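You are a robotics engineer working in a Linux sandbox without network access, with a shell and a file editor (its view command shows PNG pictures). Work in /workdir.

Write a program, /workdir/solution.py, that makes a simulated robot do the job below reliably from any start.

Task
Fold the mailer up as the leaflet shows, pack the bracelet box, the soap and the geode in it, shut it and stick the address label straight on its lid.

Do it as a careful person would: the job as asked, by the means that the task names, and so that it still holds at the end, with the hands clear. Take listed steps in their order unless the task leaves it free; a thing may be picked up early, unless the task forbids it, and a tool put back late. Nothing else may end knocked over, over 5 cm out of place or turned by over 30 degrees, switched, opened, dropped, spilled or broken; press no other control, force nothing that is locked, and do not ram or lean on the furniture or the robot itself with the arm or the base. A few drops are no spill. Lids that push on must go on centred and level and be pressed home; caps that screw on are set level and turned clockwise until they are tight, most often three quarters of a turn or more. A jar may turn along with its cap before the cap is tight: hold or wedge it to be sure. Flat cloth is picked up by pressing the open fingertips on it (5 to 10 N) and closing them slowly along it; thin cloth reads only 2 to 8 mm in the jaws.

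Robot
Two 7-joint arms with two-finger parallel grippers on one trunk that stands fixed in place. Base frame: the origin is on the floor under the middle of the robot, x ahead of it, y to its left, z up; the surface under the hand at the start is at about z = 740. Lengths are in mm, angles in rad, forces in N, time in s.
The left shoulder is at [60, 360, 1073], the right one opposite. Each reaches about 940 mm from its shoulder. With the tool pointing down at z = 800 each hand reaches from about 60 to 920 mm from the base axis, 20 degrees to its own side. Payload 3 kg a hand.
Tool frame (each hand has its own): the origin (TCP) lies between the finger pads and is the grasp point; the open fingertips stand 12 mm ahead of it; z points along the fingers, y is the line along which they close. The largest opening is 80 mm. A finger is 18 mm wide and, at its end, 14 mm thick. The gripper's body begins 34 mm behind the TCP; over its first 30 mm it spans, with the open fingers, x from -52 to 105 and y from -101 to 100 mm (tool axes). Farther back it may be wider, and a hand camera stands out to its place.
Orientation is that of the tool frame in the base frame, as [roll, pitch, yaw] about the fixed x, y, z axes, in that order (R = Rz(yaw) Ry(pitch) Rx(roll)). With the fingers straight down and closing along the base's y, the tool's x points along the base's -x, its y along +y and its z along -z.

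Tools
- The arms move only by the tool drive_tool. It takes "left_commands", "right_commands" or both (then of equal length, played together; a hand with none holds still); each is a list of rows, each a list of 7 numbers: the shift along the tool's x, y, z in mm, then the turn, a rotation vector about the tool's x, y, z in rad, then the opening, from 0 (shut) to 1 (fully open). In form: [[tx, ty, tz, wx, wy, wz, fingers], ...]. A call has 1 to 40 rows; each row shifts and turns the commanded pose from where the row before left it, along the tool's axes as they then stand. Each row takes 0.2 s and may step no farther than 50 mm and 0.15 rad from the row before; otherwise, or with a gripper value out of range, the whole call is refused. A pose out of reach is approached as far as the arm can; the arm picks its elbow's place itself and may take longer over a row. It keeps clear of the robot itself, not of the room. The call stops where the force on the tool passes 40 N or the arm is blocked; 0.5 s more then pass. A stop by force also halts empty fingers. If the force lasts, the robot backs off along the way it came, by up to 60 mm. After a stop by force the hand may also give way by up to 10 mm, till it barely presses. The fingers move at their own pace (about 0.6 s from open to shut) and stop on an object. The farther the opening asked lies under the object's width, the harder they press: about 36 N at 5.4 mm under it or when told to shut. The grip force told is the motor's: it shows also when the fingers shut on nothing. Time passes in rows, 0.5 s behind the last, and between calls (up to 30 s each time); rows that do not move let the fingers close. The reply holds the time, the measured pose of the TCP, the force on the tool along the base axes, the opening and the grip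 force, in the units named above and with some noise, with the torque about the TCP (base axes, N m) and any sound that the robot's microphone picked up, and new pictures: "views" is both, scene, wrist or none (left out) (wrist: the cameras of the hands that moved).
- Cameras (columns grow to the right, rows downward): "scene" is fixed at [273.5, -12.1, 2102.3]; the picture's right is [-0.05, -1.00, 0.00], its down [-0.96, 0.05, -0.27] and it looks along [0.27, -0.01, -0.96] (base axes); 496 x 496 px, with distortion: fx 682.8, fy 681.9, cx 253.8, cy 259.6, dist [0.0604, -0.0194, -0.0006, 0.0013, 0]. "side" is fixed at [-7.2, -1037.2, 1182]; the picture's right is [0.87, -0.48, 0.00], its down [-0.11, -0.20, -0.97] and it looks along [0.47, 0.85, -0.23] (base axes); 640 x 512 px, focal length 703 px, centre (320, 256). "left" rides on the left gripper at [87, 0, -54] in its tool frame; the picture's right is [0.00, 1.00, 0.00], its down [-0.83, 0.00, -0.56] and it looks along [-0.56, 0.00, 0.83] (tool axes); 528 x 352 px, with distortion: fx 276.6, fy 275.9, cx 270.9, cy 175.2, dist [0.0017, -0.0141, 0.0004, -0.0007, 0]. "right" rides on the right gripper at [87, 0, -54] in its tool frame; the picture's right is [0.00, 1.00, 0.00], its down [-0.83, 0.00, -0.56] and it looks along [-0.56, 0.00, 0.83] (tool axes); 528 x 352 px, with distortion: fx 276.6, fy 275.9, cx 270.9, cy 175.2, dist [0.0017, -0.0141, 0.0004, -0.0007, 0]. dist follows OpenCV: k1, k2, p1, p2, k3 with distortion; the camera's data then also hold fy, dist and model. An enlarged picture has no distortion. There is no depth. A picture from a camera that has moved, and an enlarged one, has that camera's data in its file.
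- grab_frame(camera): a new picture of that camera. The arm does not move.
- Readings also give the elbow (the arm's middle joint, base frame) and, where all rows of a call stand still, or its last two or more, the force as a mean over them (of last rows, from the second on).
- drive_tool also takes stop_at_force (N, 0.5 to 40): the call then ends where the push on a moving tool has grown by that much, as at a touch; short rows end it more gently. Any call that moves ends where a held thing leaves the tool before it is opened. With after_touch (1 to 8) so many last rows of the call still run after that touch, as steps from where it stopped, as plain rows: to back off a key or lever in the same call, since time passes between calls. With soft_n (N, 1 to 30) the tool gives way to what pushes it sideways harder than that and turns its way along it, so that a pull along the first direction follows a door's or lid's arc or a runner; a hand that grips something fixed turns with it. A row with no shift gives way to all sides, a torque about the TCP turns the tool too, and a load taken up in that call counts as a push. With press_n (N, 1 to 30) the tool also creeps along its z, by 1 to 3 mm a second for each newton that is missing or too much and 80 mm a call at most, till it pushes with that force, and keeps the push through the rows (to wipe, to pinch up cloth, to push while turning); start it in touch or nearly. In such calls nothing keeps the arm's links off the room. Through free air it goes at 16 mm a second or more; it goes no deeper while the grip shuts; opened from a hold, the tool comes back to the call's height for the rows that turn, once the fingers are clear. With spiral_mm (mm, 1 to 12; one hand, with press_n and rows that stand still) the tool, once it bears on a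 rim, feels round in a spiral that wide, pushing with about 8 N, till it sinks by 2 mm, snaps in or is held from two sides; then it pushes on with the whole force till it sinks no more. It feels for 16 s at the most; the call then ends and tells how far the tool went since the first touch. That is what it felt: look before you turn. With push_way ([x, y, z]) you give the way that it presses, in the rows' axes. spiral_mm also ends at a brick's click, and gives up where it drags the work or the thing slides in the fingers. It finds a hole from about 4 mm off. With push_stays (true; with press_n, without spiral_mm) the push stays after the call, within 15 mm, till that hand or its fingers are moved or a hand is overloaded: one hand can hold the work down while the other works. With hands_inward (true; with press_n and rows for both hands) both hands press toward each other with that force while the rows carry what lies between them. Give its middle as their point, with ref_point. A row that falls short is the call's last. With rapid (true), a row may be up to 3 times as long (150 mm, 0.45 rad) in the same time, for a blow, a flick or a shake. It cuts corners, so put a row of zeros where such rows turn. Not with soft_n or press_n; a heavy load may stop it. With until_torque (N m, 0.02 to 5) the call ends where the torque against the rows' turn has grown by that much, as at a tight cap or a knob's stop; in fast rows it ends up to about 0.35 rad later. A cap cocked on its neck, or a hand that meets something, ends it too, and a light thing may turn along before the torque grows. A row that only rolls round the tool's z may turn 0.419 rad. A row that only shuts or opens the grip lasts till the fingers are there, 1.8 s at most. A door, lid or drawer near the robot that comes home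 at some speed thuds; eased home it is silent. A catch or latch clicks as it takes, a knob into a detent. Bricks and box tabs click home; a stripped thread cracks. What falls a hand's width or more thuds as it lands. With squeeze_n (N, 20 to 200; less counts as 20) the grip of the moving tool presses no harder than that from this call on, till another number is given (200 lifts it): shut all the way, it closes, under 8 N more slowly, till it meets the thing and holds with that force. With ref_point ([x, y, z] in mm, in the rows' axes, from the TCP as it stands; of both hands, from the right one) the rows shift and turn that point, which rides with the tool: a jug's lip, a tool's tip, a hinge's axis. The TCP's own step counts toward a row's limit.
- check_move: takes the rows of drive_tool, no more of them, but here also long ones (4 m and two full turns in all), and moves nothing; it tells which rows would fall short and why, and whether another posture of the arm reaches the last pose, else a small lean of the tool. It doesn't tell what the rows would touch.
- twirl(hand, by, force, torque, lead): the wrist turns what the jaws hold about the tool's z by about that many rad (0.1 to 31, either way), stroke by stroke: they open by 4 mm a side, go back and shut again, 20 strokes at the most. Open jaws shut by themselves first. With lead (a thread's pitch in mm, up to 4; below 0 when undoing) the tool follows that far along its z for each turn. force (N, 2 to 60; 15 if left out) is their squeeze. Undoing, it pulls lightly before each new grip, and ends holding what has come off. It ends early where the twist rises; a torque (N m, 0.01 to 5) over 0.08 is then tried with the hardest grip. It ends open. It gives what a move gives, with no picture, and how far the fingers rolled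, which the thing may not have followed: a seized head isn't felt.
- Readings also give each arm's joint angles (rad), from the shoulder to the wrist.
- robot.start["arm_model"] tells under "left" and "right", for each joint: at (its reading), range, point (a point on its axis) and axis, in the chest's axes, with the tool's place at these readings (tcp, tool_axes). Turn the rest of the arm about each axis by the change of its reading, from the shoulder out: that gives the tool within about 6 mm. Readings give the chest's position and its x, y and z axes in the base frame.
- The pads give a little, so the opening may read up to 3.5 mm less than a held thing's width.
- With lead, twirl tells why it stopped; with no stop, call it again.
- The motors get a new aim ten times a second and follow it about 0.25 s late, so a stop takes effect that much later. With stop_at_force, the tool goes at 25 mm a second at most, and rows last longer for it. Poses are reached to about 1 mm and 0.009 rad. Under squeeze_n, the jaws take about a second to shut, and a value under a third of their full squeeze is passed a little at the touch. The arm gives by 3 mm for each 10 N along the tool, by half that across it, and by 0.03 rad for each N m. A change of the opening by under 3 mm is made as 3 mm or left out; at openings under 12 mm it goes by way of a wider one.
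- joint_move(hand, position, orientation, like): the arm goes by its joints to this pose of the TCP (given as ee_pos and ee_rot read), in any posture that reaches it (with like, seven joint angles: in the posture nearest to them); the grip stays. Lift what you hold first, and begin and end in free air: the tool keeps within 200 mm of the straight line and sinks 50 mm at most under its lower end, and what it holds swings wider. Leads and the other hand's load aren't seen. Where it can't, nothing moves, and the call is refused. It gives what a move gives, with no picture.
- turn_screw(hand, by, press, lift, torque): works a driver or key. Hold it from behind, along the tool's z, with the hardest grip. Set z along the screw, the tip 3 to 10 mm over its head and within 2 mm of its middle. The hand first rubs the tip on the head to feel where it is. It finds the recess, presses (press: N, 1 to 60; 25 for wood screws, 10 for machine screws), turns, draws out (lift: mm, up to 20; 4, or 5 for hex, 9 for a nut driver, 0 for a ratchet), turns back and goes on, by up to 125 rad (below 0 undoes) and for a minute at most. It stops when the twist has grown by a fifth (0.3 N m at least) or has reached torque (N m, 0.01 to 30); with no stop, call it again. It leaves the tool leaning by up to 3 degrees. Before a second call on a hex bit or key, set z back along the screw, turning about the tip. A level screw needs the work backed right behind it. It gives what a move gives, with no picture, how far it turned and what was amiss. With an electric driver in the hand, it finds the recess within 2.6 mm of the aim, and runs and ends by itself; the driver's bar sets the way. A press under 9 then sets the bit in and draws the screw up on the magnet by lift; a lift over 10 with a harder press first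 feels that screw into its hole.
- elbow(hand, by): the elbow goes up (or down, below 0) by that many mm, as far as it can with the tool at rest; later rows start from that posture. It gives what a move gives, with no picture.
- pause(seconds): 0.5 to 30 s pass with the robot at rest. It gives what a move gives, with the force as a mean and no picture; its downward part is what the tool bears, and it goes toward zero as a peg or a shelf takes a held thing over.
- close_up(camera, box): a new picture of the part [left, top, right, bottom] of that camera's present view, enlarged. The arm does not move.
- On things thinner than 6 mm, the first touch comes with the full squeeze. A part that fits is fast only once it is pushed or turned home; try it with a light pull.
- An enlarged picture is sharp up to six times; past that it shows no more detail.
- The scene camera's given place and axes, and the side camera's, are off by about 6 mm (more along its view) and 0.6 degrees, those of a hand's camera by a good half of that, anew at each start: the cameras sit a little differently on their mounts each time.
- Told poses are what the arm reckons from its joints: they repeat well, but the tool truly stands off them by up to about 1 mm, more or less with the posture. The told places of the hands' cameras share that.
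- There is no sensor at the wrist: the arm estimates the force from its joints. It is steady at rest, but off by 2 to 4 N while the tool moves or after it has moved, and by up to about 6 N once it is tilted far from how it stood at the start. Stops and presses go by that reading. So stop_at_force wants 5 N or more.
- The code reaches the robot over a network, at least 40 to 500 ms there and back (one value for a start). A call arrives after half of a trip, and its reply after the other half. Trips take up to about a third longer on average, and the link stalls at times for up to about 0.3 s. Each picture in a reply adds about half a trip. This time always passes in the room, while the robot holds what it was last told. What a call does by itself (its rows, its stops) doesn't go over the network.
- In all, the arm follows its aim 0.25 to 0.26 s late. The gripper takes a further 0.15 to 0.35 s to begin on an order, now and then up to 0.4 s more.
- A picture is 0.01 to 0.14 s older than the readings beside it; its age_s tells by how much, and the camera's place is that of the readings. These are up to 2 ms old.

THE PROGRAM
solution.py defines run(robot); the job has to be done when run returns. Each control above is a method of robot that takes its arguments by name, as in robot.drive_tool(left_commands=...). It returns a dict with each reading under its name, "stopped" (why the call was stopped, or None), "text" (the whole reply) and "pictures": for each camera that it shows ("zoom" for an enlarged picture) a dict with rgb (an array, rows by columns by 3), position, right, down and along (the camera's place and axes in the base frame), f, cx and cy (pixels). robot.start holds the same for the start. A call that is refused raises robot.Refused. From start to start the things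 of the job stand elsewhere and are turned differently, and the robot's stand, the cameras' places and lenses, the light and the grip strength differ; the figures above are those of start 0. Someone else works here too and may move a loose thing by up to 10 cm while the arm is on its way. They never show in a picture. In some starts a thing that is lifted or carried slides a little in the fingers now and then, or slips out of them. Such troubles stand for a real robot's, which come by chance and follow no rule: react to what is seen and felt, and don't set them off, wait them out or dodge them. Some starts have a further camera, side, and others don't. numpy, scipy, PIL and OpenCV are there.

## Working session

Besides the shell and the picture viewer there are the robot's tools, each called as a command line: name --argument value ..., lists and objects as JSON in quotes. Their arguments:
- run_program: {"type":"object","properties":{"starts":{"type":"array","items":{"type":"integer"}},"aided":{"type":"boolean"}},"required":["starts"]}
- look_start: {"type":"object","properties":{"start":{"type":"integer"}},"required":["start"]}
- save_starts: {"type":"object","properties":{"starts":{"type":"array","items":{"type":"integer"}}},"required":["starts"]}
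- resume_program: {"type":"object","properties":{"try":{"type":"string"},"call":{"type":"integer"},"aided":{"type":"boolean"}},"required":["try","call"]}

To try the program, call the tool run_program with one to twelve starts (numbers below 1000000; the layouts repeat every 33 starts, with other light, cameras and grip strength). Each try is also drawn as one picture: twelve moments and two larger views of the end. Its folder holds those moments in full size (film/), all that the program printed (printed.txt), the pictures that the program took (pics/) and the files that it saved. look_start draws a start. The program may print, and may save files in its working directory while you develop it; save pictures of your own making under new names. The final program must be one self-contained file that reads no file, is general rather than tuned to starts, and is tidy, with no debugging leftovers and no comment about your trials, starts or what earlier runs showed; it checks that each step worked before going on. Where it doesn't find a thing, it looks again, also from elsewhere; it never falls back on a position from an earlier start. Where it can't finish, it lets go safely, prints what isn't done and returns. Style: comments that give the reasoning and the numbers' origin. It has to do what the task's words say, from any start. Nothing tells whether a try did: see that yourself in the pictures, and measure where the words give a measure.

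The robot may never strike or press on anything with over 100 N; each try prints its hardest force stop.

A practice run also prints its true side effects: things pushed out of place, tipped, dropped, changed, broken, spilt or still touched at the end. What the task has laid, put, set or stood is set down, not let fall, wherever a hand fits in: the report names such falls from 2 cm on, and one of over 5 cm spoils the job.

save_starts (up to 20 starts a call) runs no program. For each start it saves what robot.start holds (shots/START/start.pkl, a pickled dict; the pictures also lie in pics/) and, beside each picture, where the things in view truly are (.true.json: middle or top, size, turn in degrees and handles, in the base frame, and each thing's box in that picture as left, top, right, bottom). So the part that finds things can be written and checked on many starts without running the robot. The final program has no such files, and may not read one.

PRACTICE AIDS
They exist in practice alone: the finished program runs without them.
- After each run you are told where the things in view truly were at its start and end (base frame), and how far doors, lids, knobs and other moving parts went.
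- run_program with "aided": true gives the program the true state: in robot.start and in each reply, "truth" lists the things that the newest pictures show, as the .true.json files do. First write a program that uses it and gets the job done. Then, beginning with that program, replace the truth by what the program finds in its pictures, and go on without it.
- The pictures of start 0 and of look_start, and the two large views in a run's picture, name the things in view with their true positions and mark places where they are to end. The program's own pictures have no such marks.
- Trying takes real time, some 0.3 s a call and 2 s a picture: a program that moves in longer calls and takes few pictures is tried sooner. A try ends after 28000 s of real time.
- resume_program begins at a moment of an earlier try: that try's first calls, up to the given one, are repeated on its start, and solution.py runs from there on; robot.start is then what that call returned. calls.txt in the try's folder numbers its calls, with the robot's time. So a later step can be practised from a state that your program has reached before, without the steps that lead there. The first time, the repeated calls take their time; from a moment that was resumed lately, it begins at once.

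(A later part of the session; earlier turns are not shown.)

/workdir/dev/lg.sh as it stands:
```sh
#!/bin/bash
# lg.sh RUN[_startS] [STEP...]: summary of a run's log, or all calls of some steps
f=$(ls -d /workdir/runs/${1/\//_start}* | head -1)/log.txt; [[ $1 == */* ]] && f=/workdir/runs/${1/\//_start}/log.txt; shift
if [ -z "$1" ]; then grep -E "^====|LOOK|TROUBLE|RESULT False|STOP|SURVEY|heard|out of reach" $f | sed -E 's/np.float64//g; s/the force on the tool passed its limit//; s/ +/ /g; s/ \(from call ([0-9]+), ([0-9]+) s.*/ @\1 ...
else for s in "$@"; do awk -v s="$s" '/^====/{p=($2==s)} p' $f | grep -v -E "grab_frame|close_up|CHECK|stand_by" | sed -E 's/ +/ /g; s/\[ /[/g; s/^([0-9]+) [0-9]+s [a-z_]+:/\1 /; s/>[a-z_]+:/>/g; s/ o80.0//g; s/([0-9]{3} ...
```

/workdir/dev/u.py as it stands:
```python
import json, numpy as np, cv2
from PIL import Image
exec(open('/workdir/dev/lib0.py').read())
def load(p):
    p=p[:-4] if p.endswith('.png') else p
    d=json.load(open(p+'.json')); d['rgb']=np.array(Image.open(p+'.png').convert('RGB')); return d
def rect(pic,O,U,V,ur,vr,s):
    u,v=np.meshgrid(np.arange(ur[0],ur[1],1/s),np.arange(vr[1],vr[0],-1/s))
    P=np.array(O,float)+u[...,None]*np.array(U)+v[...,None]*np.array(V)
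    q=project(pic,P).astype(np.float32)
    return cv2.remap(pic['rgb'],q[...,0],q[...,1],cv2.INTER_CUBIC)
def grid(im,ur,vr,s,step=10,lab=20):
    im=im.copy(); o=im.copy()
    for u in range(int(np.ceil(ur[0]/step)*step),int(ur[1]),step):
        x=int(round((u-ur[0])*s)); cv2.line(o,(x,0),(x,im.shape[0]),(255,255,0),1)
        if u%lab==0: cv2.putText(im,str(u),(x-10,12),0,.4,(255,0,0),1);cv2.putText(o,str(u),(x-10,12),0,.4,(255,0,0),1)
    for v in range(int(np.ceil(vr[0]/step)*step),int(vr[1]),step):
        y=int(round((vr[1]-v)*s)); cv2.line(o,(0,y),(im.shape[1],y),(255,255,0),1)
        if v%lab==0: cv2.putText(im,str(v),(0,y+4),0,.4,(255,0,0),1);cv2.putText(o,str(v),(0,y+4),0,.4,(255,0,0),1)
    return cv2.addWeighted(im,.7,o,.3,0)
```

View /tmp/m.png

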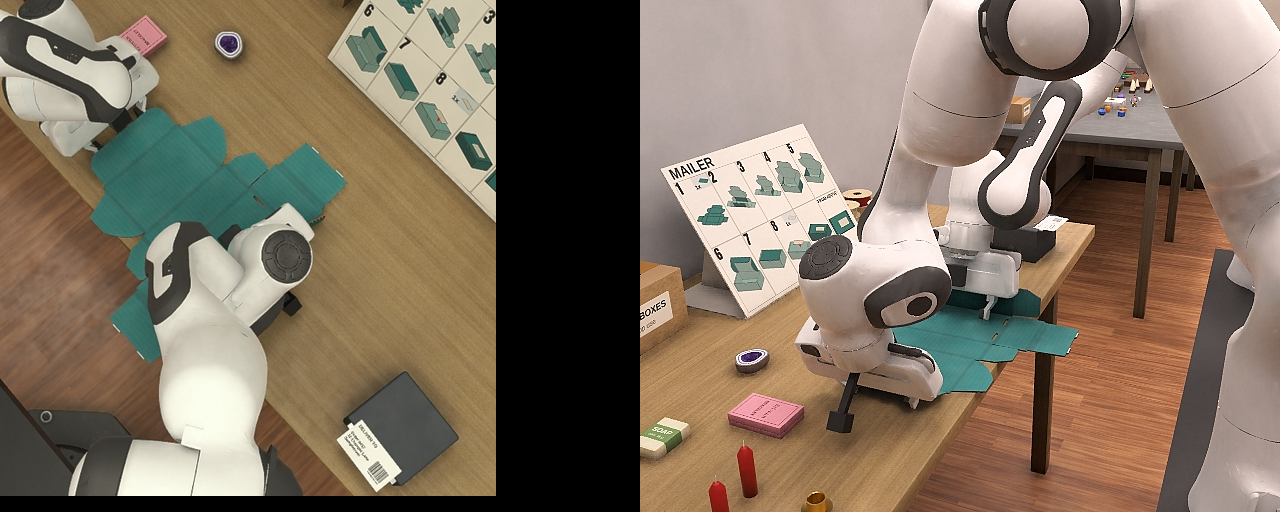

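```bash
cd /workdir && W=200 dev/lg.sh 070/3 | tail -22; echo; W=200 dev/lg.sh 074/3; echo; W=200 dev/lg.sh 075/3
```

```text
 LOOK x=519 y=31 yaw=-90 F=81 B=67 L=-20 T=12(-3.5) [0.99]
==== 7 fold the right ears @216 352s
 LOOK x=528 y=33 yaw=-88 F=71 B=69 L=-21 T=14 rbe=86(+5.2) rfe=90 [0.99]
==== 8 fold the left ears @241 409s
 LOOK x=530 y=34 yaw=-88 F=75 B=68 L=-20 T=14 lbe=85(+2.8) lfe=92(+6.5) rbe=85(+4.6) rfe=88 [0.99]
==== 9 raise the side flaps @266 466s
 LOOK x=529 y=33 yaw=-88 F=75 B=69 L=-21 T=14 lbe=87(+4.9) lfe=94 lo=33 lt=10(+3.1) li=-5(-6.3) rbe=86(+5.9) rfe=88 ro=32 rt=11(+4.9) ri=-4(-5.7) [0.99]
==== 10 roll the right wall @285 500s
 LOOK - FAILED true: x=528 y=29 yaw=-86 F=77 lfe=85 lo=27 lt=6 li=1 rbe=81 rfe=88 ro=52 rt=43 ri=69 []
 LOOK - FAILED true: x=528 y=29 yaw=-86 F=77 lfe=85 lo=27 lt=6 li=1 rbe=81 rfe=88 ro=52 rt=43 ri=69 []
 LOOK - FAILED true: x=528 y=29 yaw=-86 F=77 lfe=85 lo=27 lt=6 li=1 rbe=81 rfe=88 ro=52 rt=43 ri=69 []
 TROUBLE the mailer is not seen as it should be
 LOOK - FAILED true: x=528 y=29 yaw=-86 F=77 lfe=85 lo=27 lt=6 li=1 rbe=81 rfe=88 ro=52 rt=43 ri=69 []
 LOOK - FAILED true: x=528 y=29 yaw=-86 F=77 lfe=85 lo=27 lt=6 li=1 rbe=81 rfe=88 ro=52 rt=43 ri=69 []
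 LOOK - FAILED true: x=528 y=29 yaw=-86 F=77 lfe=85 lo=27 lt=6 li=1 rbe=81 rfe=88 ro=52 rt=43 ri=69 []
348 618s roll_side:1614 move 6 |l [482.8 101.8 808. ] F[ 2 -2 5] o50.8 STOP stopped in row 6 (left hand): at 46 N (the readings
 TROUBLE stopped in row 6 (left hand): at 46 N (the readings are from after the stop); the commanded pose is now the measured one
 LOOK x=547 y=15 yaw=-89 F=82 B=67 L=-19 T=18 lbe=85 lfe=94 lo=26 lt=10(+4.0) li=-3(-4.1) rbe=86(+5.7) rfe=88 ro=53 rt=84(+41.4) ri=88(+19.8) [0.99]
373 670s roll_side:1635 move 11 |r [535.9 -66.8 782.9] F[1 0 8] o42.6 STOP stopped in row 11 (right hand): the held thing left the tool; the commanded pose is now th
380 682s roll_side:1644 move 7 |r [533.7 -76.4 800.8] F[2 1 0] o28.2 STOP stopped in row 4 (right hand): the held thing left the tool; the commanded pose is now the
 LOOK x=522 y=38 yaw=-87 F=81 B=71 L=-21 T=20 lbe=84 lfe=94 lo=26 lt=10(+4.3) li=-2 rbe=87(+19.3) rfe=89(+2.5) ro=42 rt=84(+51.1) ri=88(+31.6) [0.98]
 RESULT False

==== 12 roll the right wall @287 502s
309 548s roll_side:1684 land 1 |l [608.7 100. 933. ] F[ 0 -1 2] o0.0 |r [517.9 -57.6 770.9] F[1 2 2] o10.1 STOP stopped in row 1 (right hand): the held thing left the tool; the commanded pose is now t
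310 549s roll_side:1684 land 1 |l [608.8 100.1 933.1] F[0 0 3] o0.0 |r [518.2 -56.7 771.3] F[ 0 0 -2] o9.4 STOP stopped in row 1 (right hand): the held thing left the tool; the commanded pose is now t
 LOOK x=529 y=34 yaw=-88 F=85 B=89 L=-16 T=21 lbe=87 lfe=94 lo=28 lt=10(+3.9) li=-7(-8.4) rbe=84 rfe=82(-7.3) ro=89 rt=85(+5.6) ri=95(-4.9) [0.99]
==== 13 roll the left wall @325 567s
328 574s roll_side:1653 travel elbow |l [507.8 314.8 792.2] F[ 1 -1 1] o80.0 |r [476.8 -36.5 839.1] F[ 2 2 -1] o50.1 left hand out of reach, approached as far as the arm can: row 1
351 613s roll_side:1691>look:1198>stand_by:1190 travel elbow |l [ 493.6 226.6 1050.1] F[ 0 -1 2] o79.6 |r [ 493.3 -153.7 1048.8] F[ 3 1 -1] o80.0 left hand out of reach, approached as far as the arm c
 LOOK - FAILED true: x=466 y=36 yaw=-75 F=87 lbe=82 lfe=85 lo=52 lt=50 li=48 rfe=89 ro=90 rt=79 ri=100 []
357 622s roll_side:1691>look:1198>stand_by:1190 travel elbow |l [ 447.7 173.9 1068.4] F[ 0 -1 1] o79.6 |r [ 447.7 -101.6 1068.4] F[2 2 2] o80.0 left hand out of reach, approached as far as the arm can
 LOOK - FAILED true: x=466 y=36 yaw=-75 F=87 lbe=82 lfe=85 lo=52 lt=50 li=48 rfe=89 ro=90 rt=79 ri=100 []
 LOOK - FAILED true: x=466 y=36 yaw=-75 F=87 lfe=85 lo=52 lt=50 li=48 rbe=89 rfe=89 ro=90 rt=79 ri=100 []
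 TROUBLE the mailer is not seen as it should be
 LOOK - FAILED true: x=466 y=36 yaw=-75 F=87 lbe=82 lfe=85 lo=52 lt=50 li=48 rfe=89 ro=90 rt=79 ri=100 []
374 647s recover:1924>look:1198>stand_by:1190 travel elbow |l [ 447.6 174.1 1068. ] F[-1 -2 -1] o79.6 |r [ 447.8 -101. 1068.7] F[1 0 0] o80.0 left hand out of reach, approached as far as the arm can: 
 LOOK - FAILED true: x=466 y=36 yaw=-75 F=87 lbe=82 lfe=85 lo=52 lt=50 li=48 rfe=89 ro=90 rt=79 ri=100 []
 LOOK - FAILED true: x=466 y=36 yaw=-75 F=87 lfe=85 lo=52 lt=50 li=48 rbe=89 rfe=89 ro=90 rt=79 ri=100 []

==== 12 roll the right wall @287 502s
 LOOK x=530 y=34 yaw=-88 F=85 B=89 L=-16 T=22 lbe=87 lfe=94 lo=27 lt=10(+3.7) li=-5(-5.9) rbe=83 rfe=82(-7.5) ro=89 rt=90(+12.0) ri=90(-11.2) [0.98]
 RESULT False
```

```bash
cd /workdir && grep -E " true " runs/075_start3/log.txt | sed -E 's/ +/ /g; s/lo=[0-9]+ lt=[0-9]+ li=[0-9]+//; s/lbe=[0-9]+ lfe=[0-9]+//; s/T=[0-9]+//' | cut -c1-150 | head -40; cat dev/geo.py | head -80
```

```text
290 true x=529 y=34 yaw=-88 F=75 B=70   ro=32 rt=6 ri=1
292 true x=529 y=34 yaw=-88 F=75 B=70   rfe=87 rt=6 ri=1
294 true x=530 y=37 yaw=-88 F=89 B=68   rfe=87 rt=6 ri=1
296 true x=530 y=37 yaw=-88 F=90 B=68   rfe=87 rt=6 ri=1
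298 true x=531 y=37 yaw=-88 F=90 B=68   ro=31 rt=6 ri=1
300 true x=531 y=37 yaw=-88 F=90  lo=31 lt=7 rbe=97 rfe=90 ro=90 rt=53 ri=13
302 true x=531 y=37 yaw=-88 F=87  lo=31 lt=7 rbe=97 rfe=90 ro=90 rt=53 ri=12
304 true x=531 y=37 yaw=-88 F=83  lo=31 lt=7 rbe=98 rfe=90 ro=90 rt=54 ri=12
307 true x=531 y=38 yaw=-88 F=81 B=68  rbe=96 rfe=89 ro=89 rt=57 ri=10
309 true x=528 y=38 yaw=-86 F=81 L=-8  rbe=90 rfe=90 ro=90 rt=57 ri=9
311 true x=528 y=38 yaw=-86 F=81 L=-9  rbe=90 rfe=90 ro=90 rt=60 ri=10
313 true x=524 y=37 yaw=-82 F=81 L=-12  rbe=90 rfe=91 ro=90 rt=67 ri=16
315 true x=523 y=37 yaw=-81 F=82 L=-13  rbe=90 rfe=90 ro=90 rt=70 ri=15
317 true x=521 y=38 yaw=-80 F=82 L=-14  rbe=90 rfe=90 ro=90 rt=72 ri=12
319 true x=520 y=36 yaw=-79 F=84 B=90 L=-15  rbe=90 rfe=90 ro=90 rt=89 ri=59
321 true x=521 y=35 yaw=-79 F=84 B=90 L=-15  rbe=90 rfe=90 ro=90 rt=89 ri=73
323 true x=522 y=35 yaw=-81 F=82 B=90 L=-13  rbe=89 rfe=89 ro=89 rt=80 ri=89
325 true x=534 y=34 yaw=-89 F=82 L=-7  rbe=90 rfe=90 ro=90 rt=70 ri=110
328 true x=533 y=34 yaw=-88 F=82 L=-8  rbe=90 rfe=90 ro=90 rt=70 ri=110
331 true x=531 y=34 yaw=-87 F=82 L=-9  rbe=90 rfe=90 ro=90 rt=69 ri=109
333 true x=530 y=34 yaw=-86 F=82 B=90 L=-9  rbe=90 rfe=90 ro=90 rt=69 ri=109
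335 true x=529 y=34 yaw=-86 F=82 B=90 L=-9  rbe=90 rfe=90 ro=90 rt=69 ri=109
337 true x=529 y=34 yaw=-86 F=82 B=90 L=-9  rbe=90 rfe=90 ro=90 rt=70 ri=109
339 true x=529 y=34 yaw=-86 F=82 B=90 L=-9  rbe=90 rfe=90 ro=90 rt=70 ri=109
341 true x=529 y=34 yaw=-86 F=82 B=90 L=-9  rbe=90 rfe=90 ro=90 rt=70 ri=109
343 true x=529 y=34 yaw=-86 F=82 B=90 L=-10  rbe=90 rfe=90 ro=90 rt=69 ri=109
345 true x=533 y=33 yaw=-88 F=82 L=-8  rbe=90 rfe=90 ro=90 rt=70 ri=110
348 true x=533 y=33 yaw=-88 F=82 B=90 L=-10  rbe=90 rfe=90 ro=90 rt=70 ri=108
351 true x=532 y=33 yaw=-88 F=82 L=-10  rbe=90 rfe=90 ro=90 rt=70 ri=110
353 true x=532 y=33 yaw=-88 F=82 L=-10  rbe=90 rfe=90 ro=90 rt=70 ri=110
355 true x=532 y=34 yaw=-88 F=82 L=-8  rbe=90 rfe=90 ro=90 rt=70 ri=110
357 true x=532 y=34 yaw=-88 F=82 L=-8  rbe=90 rfe=90 ro=90 rt=70 ri=110
359 true x=532 y=34 yaw=-88 F=82 L=-8  rbe=90 rfe=90 ro=90 rt=70 ri=110
361 true x=532 y=34 yaw=-88 F=82 L=-8  rbe=90 rfe=90 ro=90 rt=77 ri=104
363 true x=531 y=33 yaw=-88 F=83 L=-9  rbe=90 rfe=90 ro=90 rt=79 ri=102
365 true x=531 y=34 yaw=-88 F=83 B=90 L=-16 rbe=90 rfe=90 ro=90 rt=79 ri=102
367 true x=531 y=33 yaw=-88 F=83 B=90 L=-16 rbe=90 rfe=89 ro=90 rt=78 ri=101
369 true x=531 y=33 yaw=-88 F=83 B=90 L=-16 rbe=90 rfe=89 ro=90 rt=78 ri=101
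372 true x=531 y=33 yaw=-88 L=-16  lt=6 li=1 rfe=89 ro=90 rt=78 ri=101
import numpy as np, cv2, pickle
from scipy.spatial import cKDTree
exec(open('/workdir/dev/u.py').read())
# panel: parent, hinge point, outward direction, outline (flat coordinates)
def panels():
    P={'base':(None,None,None,[(-93,-54),(93,-54),(93,54),(-93,54)]),
       'F':('base',(0,-54),(0,-1),[(-90.5,-54),(90.5,-54),(90.5,-111.5),(-90.5,-111.5)]),
       'B':('base',(0,54),(0,1),[(-90.5,54),(90.5,54),(90.5,111.5),(-90.5,111.5)]),
       'L':('B',(0,111.5),(0,1),[(-82.5,111.5),(82.5,111.5),(82.5,215.5),(-82.5,215.5)]),
       'tuck':('L',(0,215.5),(0,1),[(-77,215.5),(77,215.5),(77,245),(75.5,253),(71,260),(63,265.2),(53,266.8),(-53,266.8),(-63,265.2),(-71,260),(-75.5,253),(-77,245)])}
    for n,s in (('r',1),('l',-1)):
        m=lambda q:[(s*u,v) for u,v in q]
        ear=[(90,56.8),(135.2,56.8),(139.2,61),(139.2,93.5),(114.3,107.7),(90,109.3)]
        P[n+'be']=('B',(s*90,0),(s,0),m(ear)); P[n+'fe']=('F',(s*90,0),(s,0),m([(u,-v) for u,v in ear]))
        P[n+'w']=('L',(s*81.3,0),(s,0),m([(81.3,114),(89.7,115.2),(97.7,118.8),(105.4,124.5),(114.5,134),(123.5,146.5),(130.4,158.5),(130.4,191.5),(81.3,209.2)]))
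        P[n+'o']=('base',(s*93,0),(s,0),m([(93,-55.3),(151,-55.3),(151,55.3),(93,55.3)]))
        P[n+'t']=(n+'o',(s*151,0),(s,0),m([(151,-51.2),(158,-51),(158,51),(151,51.2)]))
        P[n+'i']=(n+'t',(s*158,0),(s,0),m([(158,-51),(213.2,-47.9),(213.2,47.9),(158,51)]))
    return P
PAN=panels()
def frames(A):
    F={}
    for n,(par,h,d,_) in PAN.items():
        if par is None: F[n]=np.eye(4); continue
        R=Rot.from_rotvec(np.cross([*d,0],[0,0,1])*np.radians(A.get(n,0))).as_matrix(); p=np.array([*h,1.5])
        F[n]=F[par]@T(p-R@p,R)
    return F
def ap(M,p): return np.asarray(p,float)@M[:3,:3].T+M[:3,3]
def _fill(q,st=3):
    q=np.array(q,np.float32); g=np.stack(np.meshgrid(np.arange(q[:,0].min(),q[:,0].max(),st*2),np.arange(q[:,1].min(),q[:,1].max(),st*2)),-1).reshape(-1,2)
    g=[p for p in g if cv2.pointPolygonTest(q,tuple(map(float,p)),False)>0]
    for a,b in zip(q,np.roll(q,-1,0)): g+=list(np.linspace(a,b,int(np.linalg.norm(b-a)/st)+2))
    return np.c_[np.array(g),np.full(len(g),1.5)]
PTS={n:_fill(p[3]) for n,p in PAN.items()}
def hand_boxes(o):
    B={'body':(T([0,0,-50],np.eye(3)),(21,97,15)),'body2':(T([0,0,-85],np.eye(3)),(27,101,20)),
       'cam':(T([92,0,-67],Ry(-34)),(13,13,13)),'stalk':(T([55,0,-90],Ry(-30)),(35,5,5)),'box':(T([-40,0,-73],np.eye(3)),(12,15,19)),
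       'lump':(T([3,-55,-135],np.eye(3)),(32,30,18))}
    for s in (1,-1):
        B['tip%+d'%s]=(T([0,s*(o/2+7),2],np.eye(3)),(9,7,10)); B['knuckle%+d'%s]=(T([0,s*(o/2+17),-24],np.eye(3)),(10,8,10))
    return B
LUMP=-1
def sdbox(M,h,p):
    q=np.abs((p-M[:3,3])@M[:3,:3])-h
def sdcap(a,b,r,p):
    d=b-a; t=np.clip((p-a)@d/(d@d),0,1); return np.linalg.norm(p-a-t[:,None]*d,axis=1)-r
def hand_sd(H,o,p):
    D={n:sdbox(H@M,np.array(h),p) for n,(M,h) in hand_boxes(o).items()}
    D['flange']=sdcap(ap(H,[0,0,-150]),ap(H,[0,0,-170]),43,p); D['wrist']=sdcap(ap(H,[0,0,-205]),ap(H,[0,0,-240]),47,p)
    return D
def hand_pts(H,o):
    out={}
    for n,(M,h) in hand_boxes(o).items():
        g=np.stack(np.meshgrid(*[np.linspace(-a,a,max(2,int(a/4)+1)) for a in h]),-1).reshape(-1,3); out[n]=ap(H@M,g)
    a=np.linspace(0,6.28,20)
    out['flange']=ap(H,[(r*np.cos(t),r*np.sin(t),z) for t in a for r,z in ((43,-115),(43,-140),(43,-170),(47,-200),(47,-240),(40,-285))])
    return out
def clear(H,o,A,skip=(),lim=8,table=True):
    """near pairs between a hand (mailer frame) and the blank / table"""
    F=frames(A); out=[]
    for n in PAN:
        for k,d in hand_sd(H,o,ap(F[n],PTS[n])).items():
            if d.min()-1.5<lim and not any(s in (n,k,k[:3]+':'+n) for s in skip): out.append((round(float(d.min()-1.5)),k,n))
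    if table:
        for k,p in hand_pts(H,o).items():
            if p[:,2].min()<lim and not k.startswith('tip'): out.append((round(float(p[:,2].min())),k,'table'))
    return sorted(out)
def hh(H1,o1,H2,o2):
    return min((round(float(d.min())),k,n) for n,p in hand_pts(H2,o2).items() for k,d in hand_sd(H1,o1,p).items())
AM=pickle.load(open('/workdir/shots/0/start.pkl','rb'))['arm_model']
def fk(h,q):
    m=AM[h]; M=T([0,0,1073.2],np.eye(3)); pts=[]; ax=[]
    for i in range(7):
        p=np.array(m['point'][i]); a=np.array(m['axis'][i]); pts.append(ap(M,p)); ax.append(M[:3,:3]@a)
        R=Rot.from_rotvec(a*(q[i]-m['at'][i])).as_matrix(); M=M@T(p-R@p,R)
    return M@T(m['tcp'],np.array(m['tool_axes']).T),np.array(pts),np.array(ax)
def ik(h,H,q=None,n=150):
    m=AM[h]; q=np.array(m['at'] if q is None else q); lo,hi=np.array(m['range']).T
    for i in range(n):
```

```bash
cd /workdir && ls runs/070_start3 | grep -v -E "^(look|good|state)_"; f=$(ls runs/070_start3/*.py 2>/dev/null | head -1); [ -n "$f" ] && (grep -n -A14 "^def at_ear" $f; grep -n -A24 "def fold_ears" $f); grep -i -h "leant" runs/076_start11/*.txt | cut -c1-300 | head
```

```text
calls.txt
film
film.png
log.txt
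pics
printed.txt
solution.py
900:def at_ear(s, t, angle, gap=0.):
901-    """Closed fingers behind an ear (s: side, t: 1 back, -1 front). Behind a back ear they dodge the lid's wing."""
902-    if t > 0:
903-        camera, lean_to, lean, z, offset = (np.interp(angle, (0, 45, 90, 135), values) for values in (
904-            (-45, -60, -75, -90), (-25, -30, -50, -70), (40, 38, 25, 25), (34, 34, 30, 22), (21, 16, 16, 15)))
905-    else:
906-        camera, lean_to, lean, z, offset = -90, 0, 12, ramp(angle, 0, 33, 135, 30), ramp(angle, 0, 15, 45, 17, 135, 15)
907-    if s < 0:
908-        camera, lean_to = 180 - camera, 180 - lean_to
909-    point = np.array([90, 54 + .14 * z]) + 38 * unit(-angle) + (offset + gap) * unit(90 - angle)
910-    return tip([s * point[0], t * point[1], z], down(camera, lean_to, lean))
911-
912-
913-def beside_flap(s, u, z, lean=0., opening=80., v=0.):
914-    """The inward finger's outer edge at (u, z) on side s, the hand leant outward."""
1537:    def fold_ears(self, s):
1538-        arms, M, hand = self.arms, self.frame(), HAND_ON[s]
1539-        ears = {t: SIDE[s] + name for t, name in ((1, 'back ear'), (-1, 'front ear'))}
1540-        self.hold(opposite(hand), M @ tip([-s * 178, 0, CARD], down(90 + 90 * s)), 10, 70.)
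1541-        for t, name in ears.items():
1542-            if self.angle(name) > 68:
1543-                continue
1544-            first = max(0., self.angle(name) - 15)
1545-            start = M @ at_ear(s, t, first, 16 if t > 0 else 8)
1546-            arms.travel({hand: moved(start, s * 25 * M[:3, 0]) if t > 0 else raised(start, 40)}, {hand: 0.})
1547-            arms.move({hand: start})
1548-            self.expect({name: 82. if t > 0 else 90.})
1549-            arms.move({hand: [M @ at_ear(s, t, angle) for angle in np.linspace(first, 140, 11)]})
1550-            arms.pause(5)
1551-            arms.move({hand: [M @ at_ear(s, t, angle) for angle in (125, 110, 95, 80, 65)]})
1552-            arms.move({hand: moved(arms.aim[hand], s * 40 * M[:3, 0] + [0, 0, 60])})
1553-        self.let_go(opposite(hand))
1554-        self.look()
1555-        return all(self.angle(name) > 68 for name in ears.values())
1556-
1557-    def raise_flaps(self, attempt):
1558-        """Lifts both side flaps by their tips at once, so that the two pushes cancel.
1559-
1560-        The first lift only curls the tips up; the second takes them with the fingers' flat sides."""
1561-        arms, M = self.arms, self.frame()
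223 292s fold_back:1519 move 30 |l [567.4  95.1 922.6] F[ 0 16  3] o79.9 the right forearm leant on something, up to 19 N
225 296s fold_back:1520 pause pause |l [567.5  94.9 922.4] F[ 0 16  4] o79.9 |r [567.2  26.6 757.2] F[-6 -3 20] o79.9 the right forearm leant on something, up to 20 N
226 302s fold_back:1521 move 25 |l [564.6 335.3 845.6] F[0 1 5] o79.9 the right forearm leant on something, up to 17 N
238 318s fold_back:1527 move 38 |l [565.9  88.1 784. ] F[-3  9 16] o79.9 the right forearm leant on something, up to 4 N
```

```bash
cd /workdir && W=170 dev/lg.sh 074/3 13 | head -30 | tail -22; cat dev/dry.py | head -70
```

```text
333 1663 move 22 |l [512 137 813.8] F[1 0 2] |r [478 -37.3 788.1] F[0 -2 8] o2.9
334 1666 move 1 |l [512 137 813.9] F[0 -2 3] |r [477 -36.9 786.9] F[1 1 0] o50.3
335 1667 move 6 |l [512 137 813.8] F[1 -2 3] |r [477 -36.8 838 ] F[1 0 0] o50.3
338 1673 move 1 |l [512 136 810.6] F[-1 -4 4] |r [490 -153 1049.8] F[3 1 0]
339 1676 move 3 |l [512 127 804.9] F[0 -1 4] o60.3 |r [490 -153 1049.7] F[3 1 0]
340 1676 move 2 |l [512 122 807.4] F[-2 0 4] o48.5 |r [490 -153 1049.7] F[3 1 0]
341 1676 move 2 |l [512 117 808.6] F[-1 0 3] o38.6 |r [490 -152 1049.7] F[3 1 0]
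342 1677 move 11 |l [513 111 773.3] F[-1 -2 3] o38.6 |r [490 -153 1049.7] F[0 1 0]
343 1678 move 4 |l [512 117 773.5] F[-1 0 1] o26.3 |r [490 -153 1049.7] F[0 2 0]
344 1679 move 2 |l [512 120 773.5] F[0 -1 3] o20.2 |r [490 -153 1049.7] F[0 1 0]
345 1680 move 2 |l [512 123 773.6] F[1 -3 5] o17.3 |r [490 -153 1049.7] F[0 1 0]
346 1681 pause pause |l [512 123 773.6] F[1 -3 6] o17.0 |r [490 -153 1049.7] F[0 2 0]
347 1689 grip 1 |l [512 123 772.8] F[0 -2 1] o30.2 |r [490 -153 1049.7] F[0 1 0]
348 1690 move 7 |l [512 124 837.5] F[-1 -2 0] o30.4 |r [490 -153 1049.6] F[1 2 1]
 LOOK - FAILED true: x=466 y=36 yaw=-75 F=87 lbe=82 lfe=85 lo=52 lt=50 li=48 rfe=89 ro=90 rt=79 ri=100 [5.8s ]
 LOOK - FAILED true: x=466 y=36 yaw=-75 F=87 lbe=82 lfe=85 lo=52 lt=50 li=48 rfe=89 ro=90 rt=79 ri=100 [5.3s ]
 LOOK - FAILED true: x=466 y=36 yaw=-75 F=87 lfe=85 lo=52 lt=50 li=48 rbe=89 rfe=89 ro=90 rt=79 ri=100 [4.8s ]
 TROUBLE the mailer is not seen as it should be
366 1920 withdraw pause |l [557 183 1078.8] F[0 -2 1] o79.6 |r [556 -111 1078.7] F[2 2 0]
 LOOK - FAILED true: x=466 y=36 yaw=-75 F=87 lbe=82 lfe=85 lo=52 lt=50 li=48 rfe=89 ro=90 rt=79 ri=100 [5.5s ]
 LOOK - FAILED true: x=466 y=36 yaw=-75 F=87 lbe=82 lfe=85 lo=52 lt=50 li=48 rfe=89 ro=90 rt=79 ri=100 [5.4s ]
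 LOOK - FAILED true: x=466 y=36 yaw=-75 F=87 lfe=85 lo=52 lt=50 li=48 rbe=89 rfe=89 ro=90 rt=79 ri=100 [5.1s ]
"""Kinematic dry run of the whole job on saved layouts: dry.py S... (no physics, no pictures)"""
import sys
__name__='x'
exec(open('/workdir/dev/plan_test.py').read())
import importlib.util, traceback
sp=importlib.util.spec_from_file_location('geo','/workdir/dev/geo.py'); geo=importlib.util.module_from_spec(sp); sp.loader.exec_module(geo)
def reach(h,P):
    d=P[:3,3]-207*P[:3,2]-np.r_[SHOULDER[h],1073.2]; ax=d@P[:3,2]
    return np.hypot(ax,np.sqrt(max(d@d-ax*ax,0))-88)
class Fake:
    Refused=Exception
    def __init__(s,start):
        s.start=start; s.P={h:pose(start[h+'_ee_pos'],Rotation.from_euler('xyz',start[h+'_ee_rot']).as_matrix()) for h in HANDS}
        s.o={h:80. for h in HANDS}; s.q={h:start[h+'_joint angles'] for h in HANDS}; s.worst=0; s.minx=1e3; s.width=3.; s.t=0; s.feeder=1e3; s.hh=1e3; s.low=1e3
    def roll(s,kw):
        out={}
        for h in HANDS:
            if h+'_commands' in kw:
                P=s.P[h]; out[h]=[]
                for r in kw[h+'_commands']:
                    P=P@pose(r[:3],rotation(np.degrees(r[3:6]))); out[h].append((P,r[6]*80))
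        return out
    def check_move(s,**kw):
        return {'text':'fall short' if any(reach(h,P)>719 for h,t in s.roll(kw).items() for P,_ in t) else ''}
    def drive_tool(s,**kw):
        tr=s.roll(kw); n=len(next(iter(tr.values()))); s.t+=.2*n+.7
        B={h:np.array([balls_at(*e) for e in tr[h]]) if h in tr else np.array([balls_at(s.P[h],s.o[h])]*n) for h in HANDS}
        s.hh=min(s.hh,gaps_between(B['left'],B['right']).min())
        for h,t in tr.items():
            s.worst=max(s.worst,max(reach(h,P) for P,_ in t)); s.minx=min(s.minx,min((P[:3,3]-207*P[:3,2])[0] for P,_ in t))
            g=(job.room.fixed_gaps(B[h][...,:3])-B[h][...,3]); gf=(box_distance(*job.room.feeder(),B[h][...,:3])-B[h][...,3]).min()
            if g.min()<s.feeder: s.feeder=g.min(); s.why=h[0]+('F' if gf<g.min()+.1 else 'C')+str(g.argmin()%g.shape[1])+'@'+[f.name+':'+str(f.lineno) for f in traceback.extract_stack() if f.name in Job.__dict__][0]
            s.low=min(s.low,(B[h][:,6:,2]-B[h][:,6:,3]).min()-TABLE)
            s.P[h],o=t[-1]; s.o[h]=o if o>0 else (s.width if h=='left' else 3.)
            s.q[h]=geo.ik(h,s.P[h],s.q[h],25)[0]
        return s.pause()
    def pause(s,seconds=0):
        s.t+=seconds
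        r={'text':'','stopped':None}
        for h in HANDS: r.update({h+'_ee_pos':s.P[h][:3,3],h+'_ee_rot':Rotation.from_matrix(s.P[h][:3,:3]).as_euler('xyz'),h+'_opening':s.o[h],h+'_joint angles':s.q[h],h+'_force':[0,0,0]})
        return r
class Dry(Job):
    def view(s,*a,**k): return None
    def look(s,hands=HANDS,held=False,**k):
        s.stand_by(**dict.fromkeys(hands,SIDE_VIEW)); s.before=None; return []
    def take(s,name,packing):
        s.robot.width=GOODS[name][0]; return Job.take(s,name,packing)
    def put(s,*a):
        Job.put(s,*a); s.robot.width=3.
def measure_good(view,name,near,floor=TABLE):
    return None if job.carried else job.room.goods[name] if name in job.room.goods else job.frame()@flat(*((-44,3,0) if name[0]=='b' else (*PACKING[name][:2],90)),3)
def find_label(*a): return None
Dry.seek_label=lambda s:(s.arms.travel({'right':camera_pose('right',s.room.label[:3,3],bearing(s.room.label[:,0])+200,68,240)},{'right':80.}),s.room.label)[1]
Arms.feel=lambda s,places:(s.land(places,0),dict.fromkeys(places,0.))[1]
for S in map(int,sys.argv[1:]):
    st=pickle.load(open(f'/workdir/shots/{S}/start.pkl','rb')); fake=Fake(st); job=Dry(fake); job.room=job.arms.room=room=room_of(S)
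    job.places=work_places(room)
    out=[]; t0=time.time()
    for i,(what,place,step,tries) in enumerate(job.steps()):
        if i==0: continue
        fake.worst,fake.minx,fake.feeder,fake.hh,fake.low=0,1e3,1e3,1e3,1e3
        try: step(0)
        except Trouble as t: out.append(f'{i}:TROUBLE({t} @{[f.name+":"+str(f.lineno) for f in traceback.extract_tb(t.__traceback__) if f.name in Job.__dict__][-1]})'); job.arms.load=dict.fromkeys(HANDS)
        out+=[f'{i}:{k}={v:.0f}' for k,v,bad in (('reach',fake.worst,fake.worst>712),('minx',fake.minx,fake.minx<250),('fixed '+getattr(fake,'why',''),fake.feeder,fake.feeder<8 and 'peel' not in what),('hh',fake.hh,fake.hh<2),('low',fake.low,fake.low<2)) if bad]
    print(S,'edge',room.edge,'lab',room.label[:2,3].astype(int),int(bearing(room.label[:,0])),*[[int(p[k]) for k in 'xy'] for p in job.places.values()],'sk',job.skew,f't={fake.t:.0f} cpu={time.time()-t0:.0f}',*out,flush=True)
```

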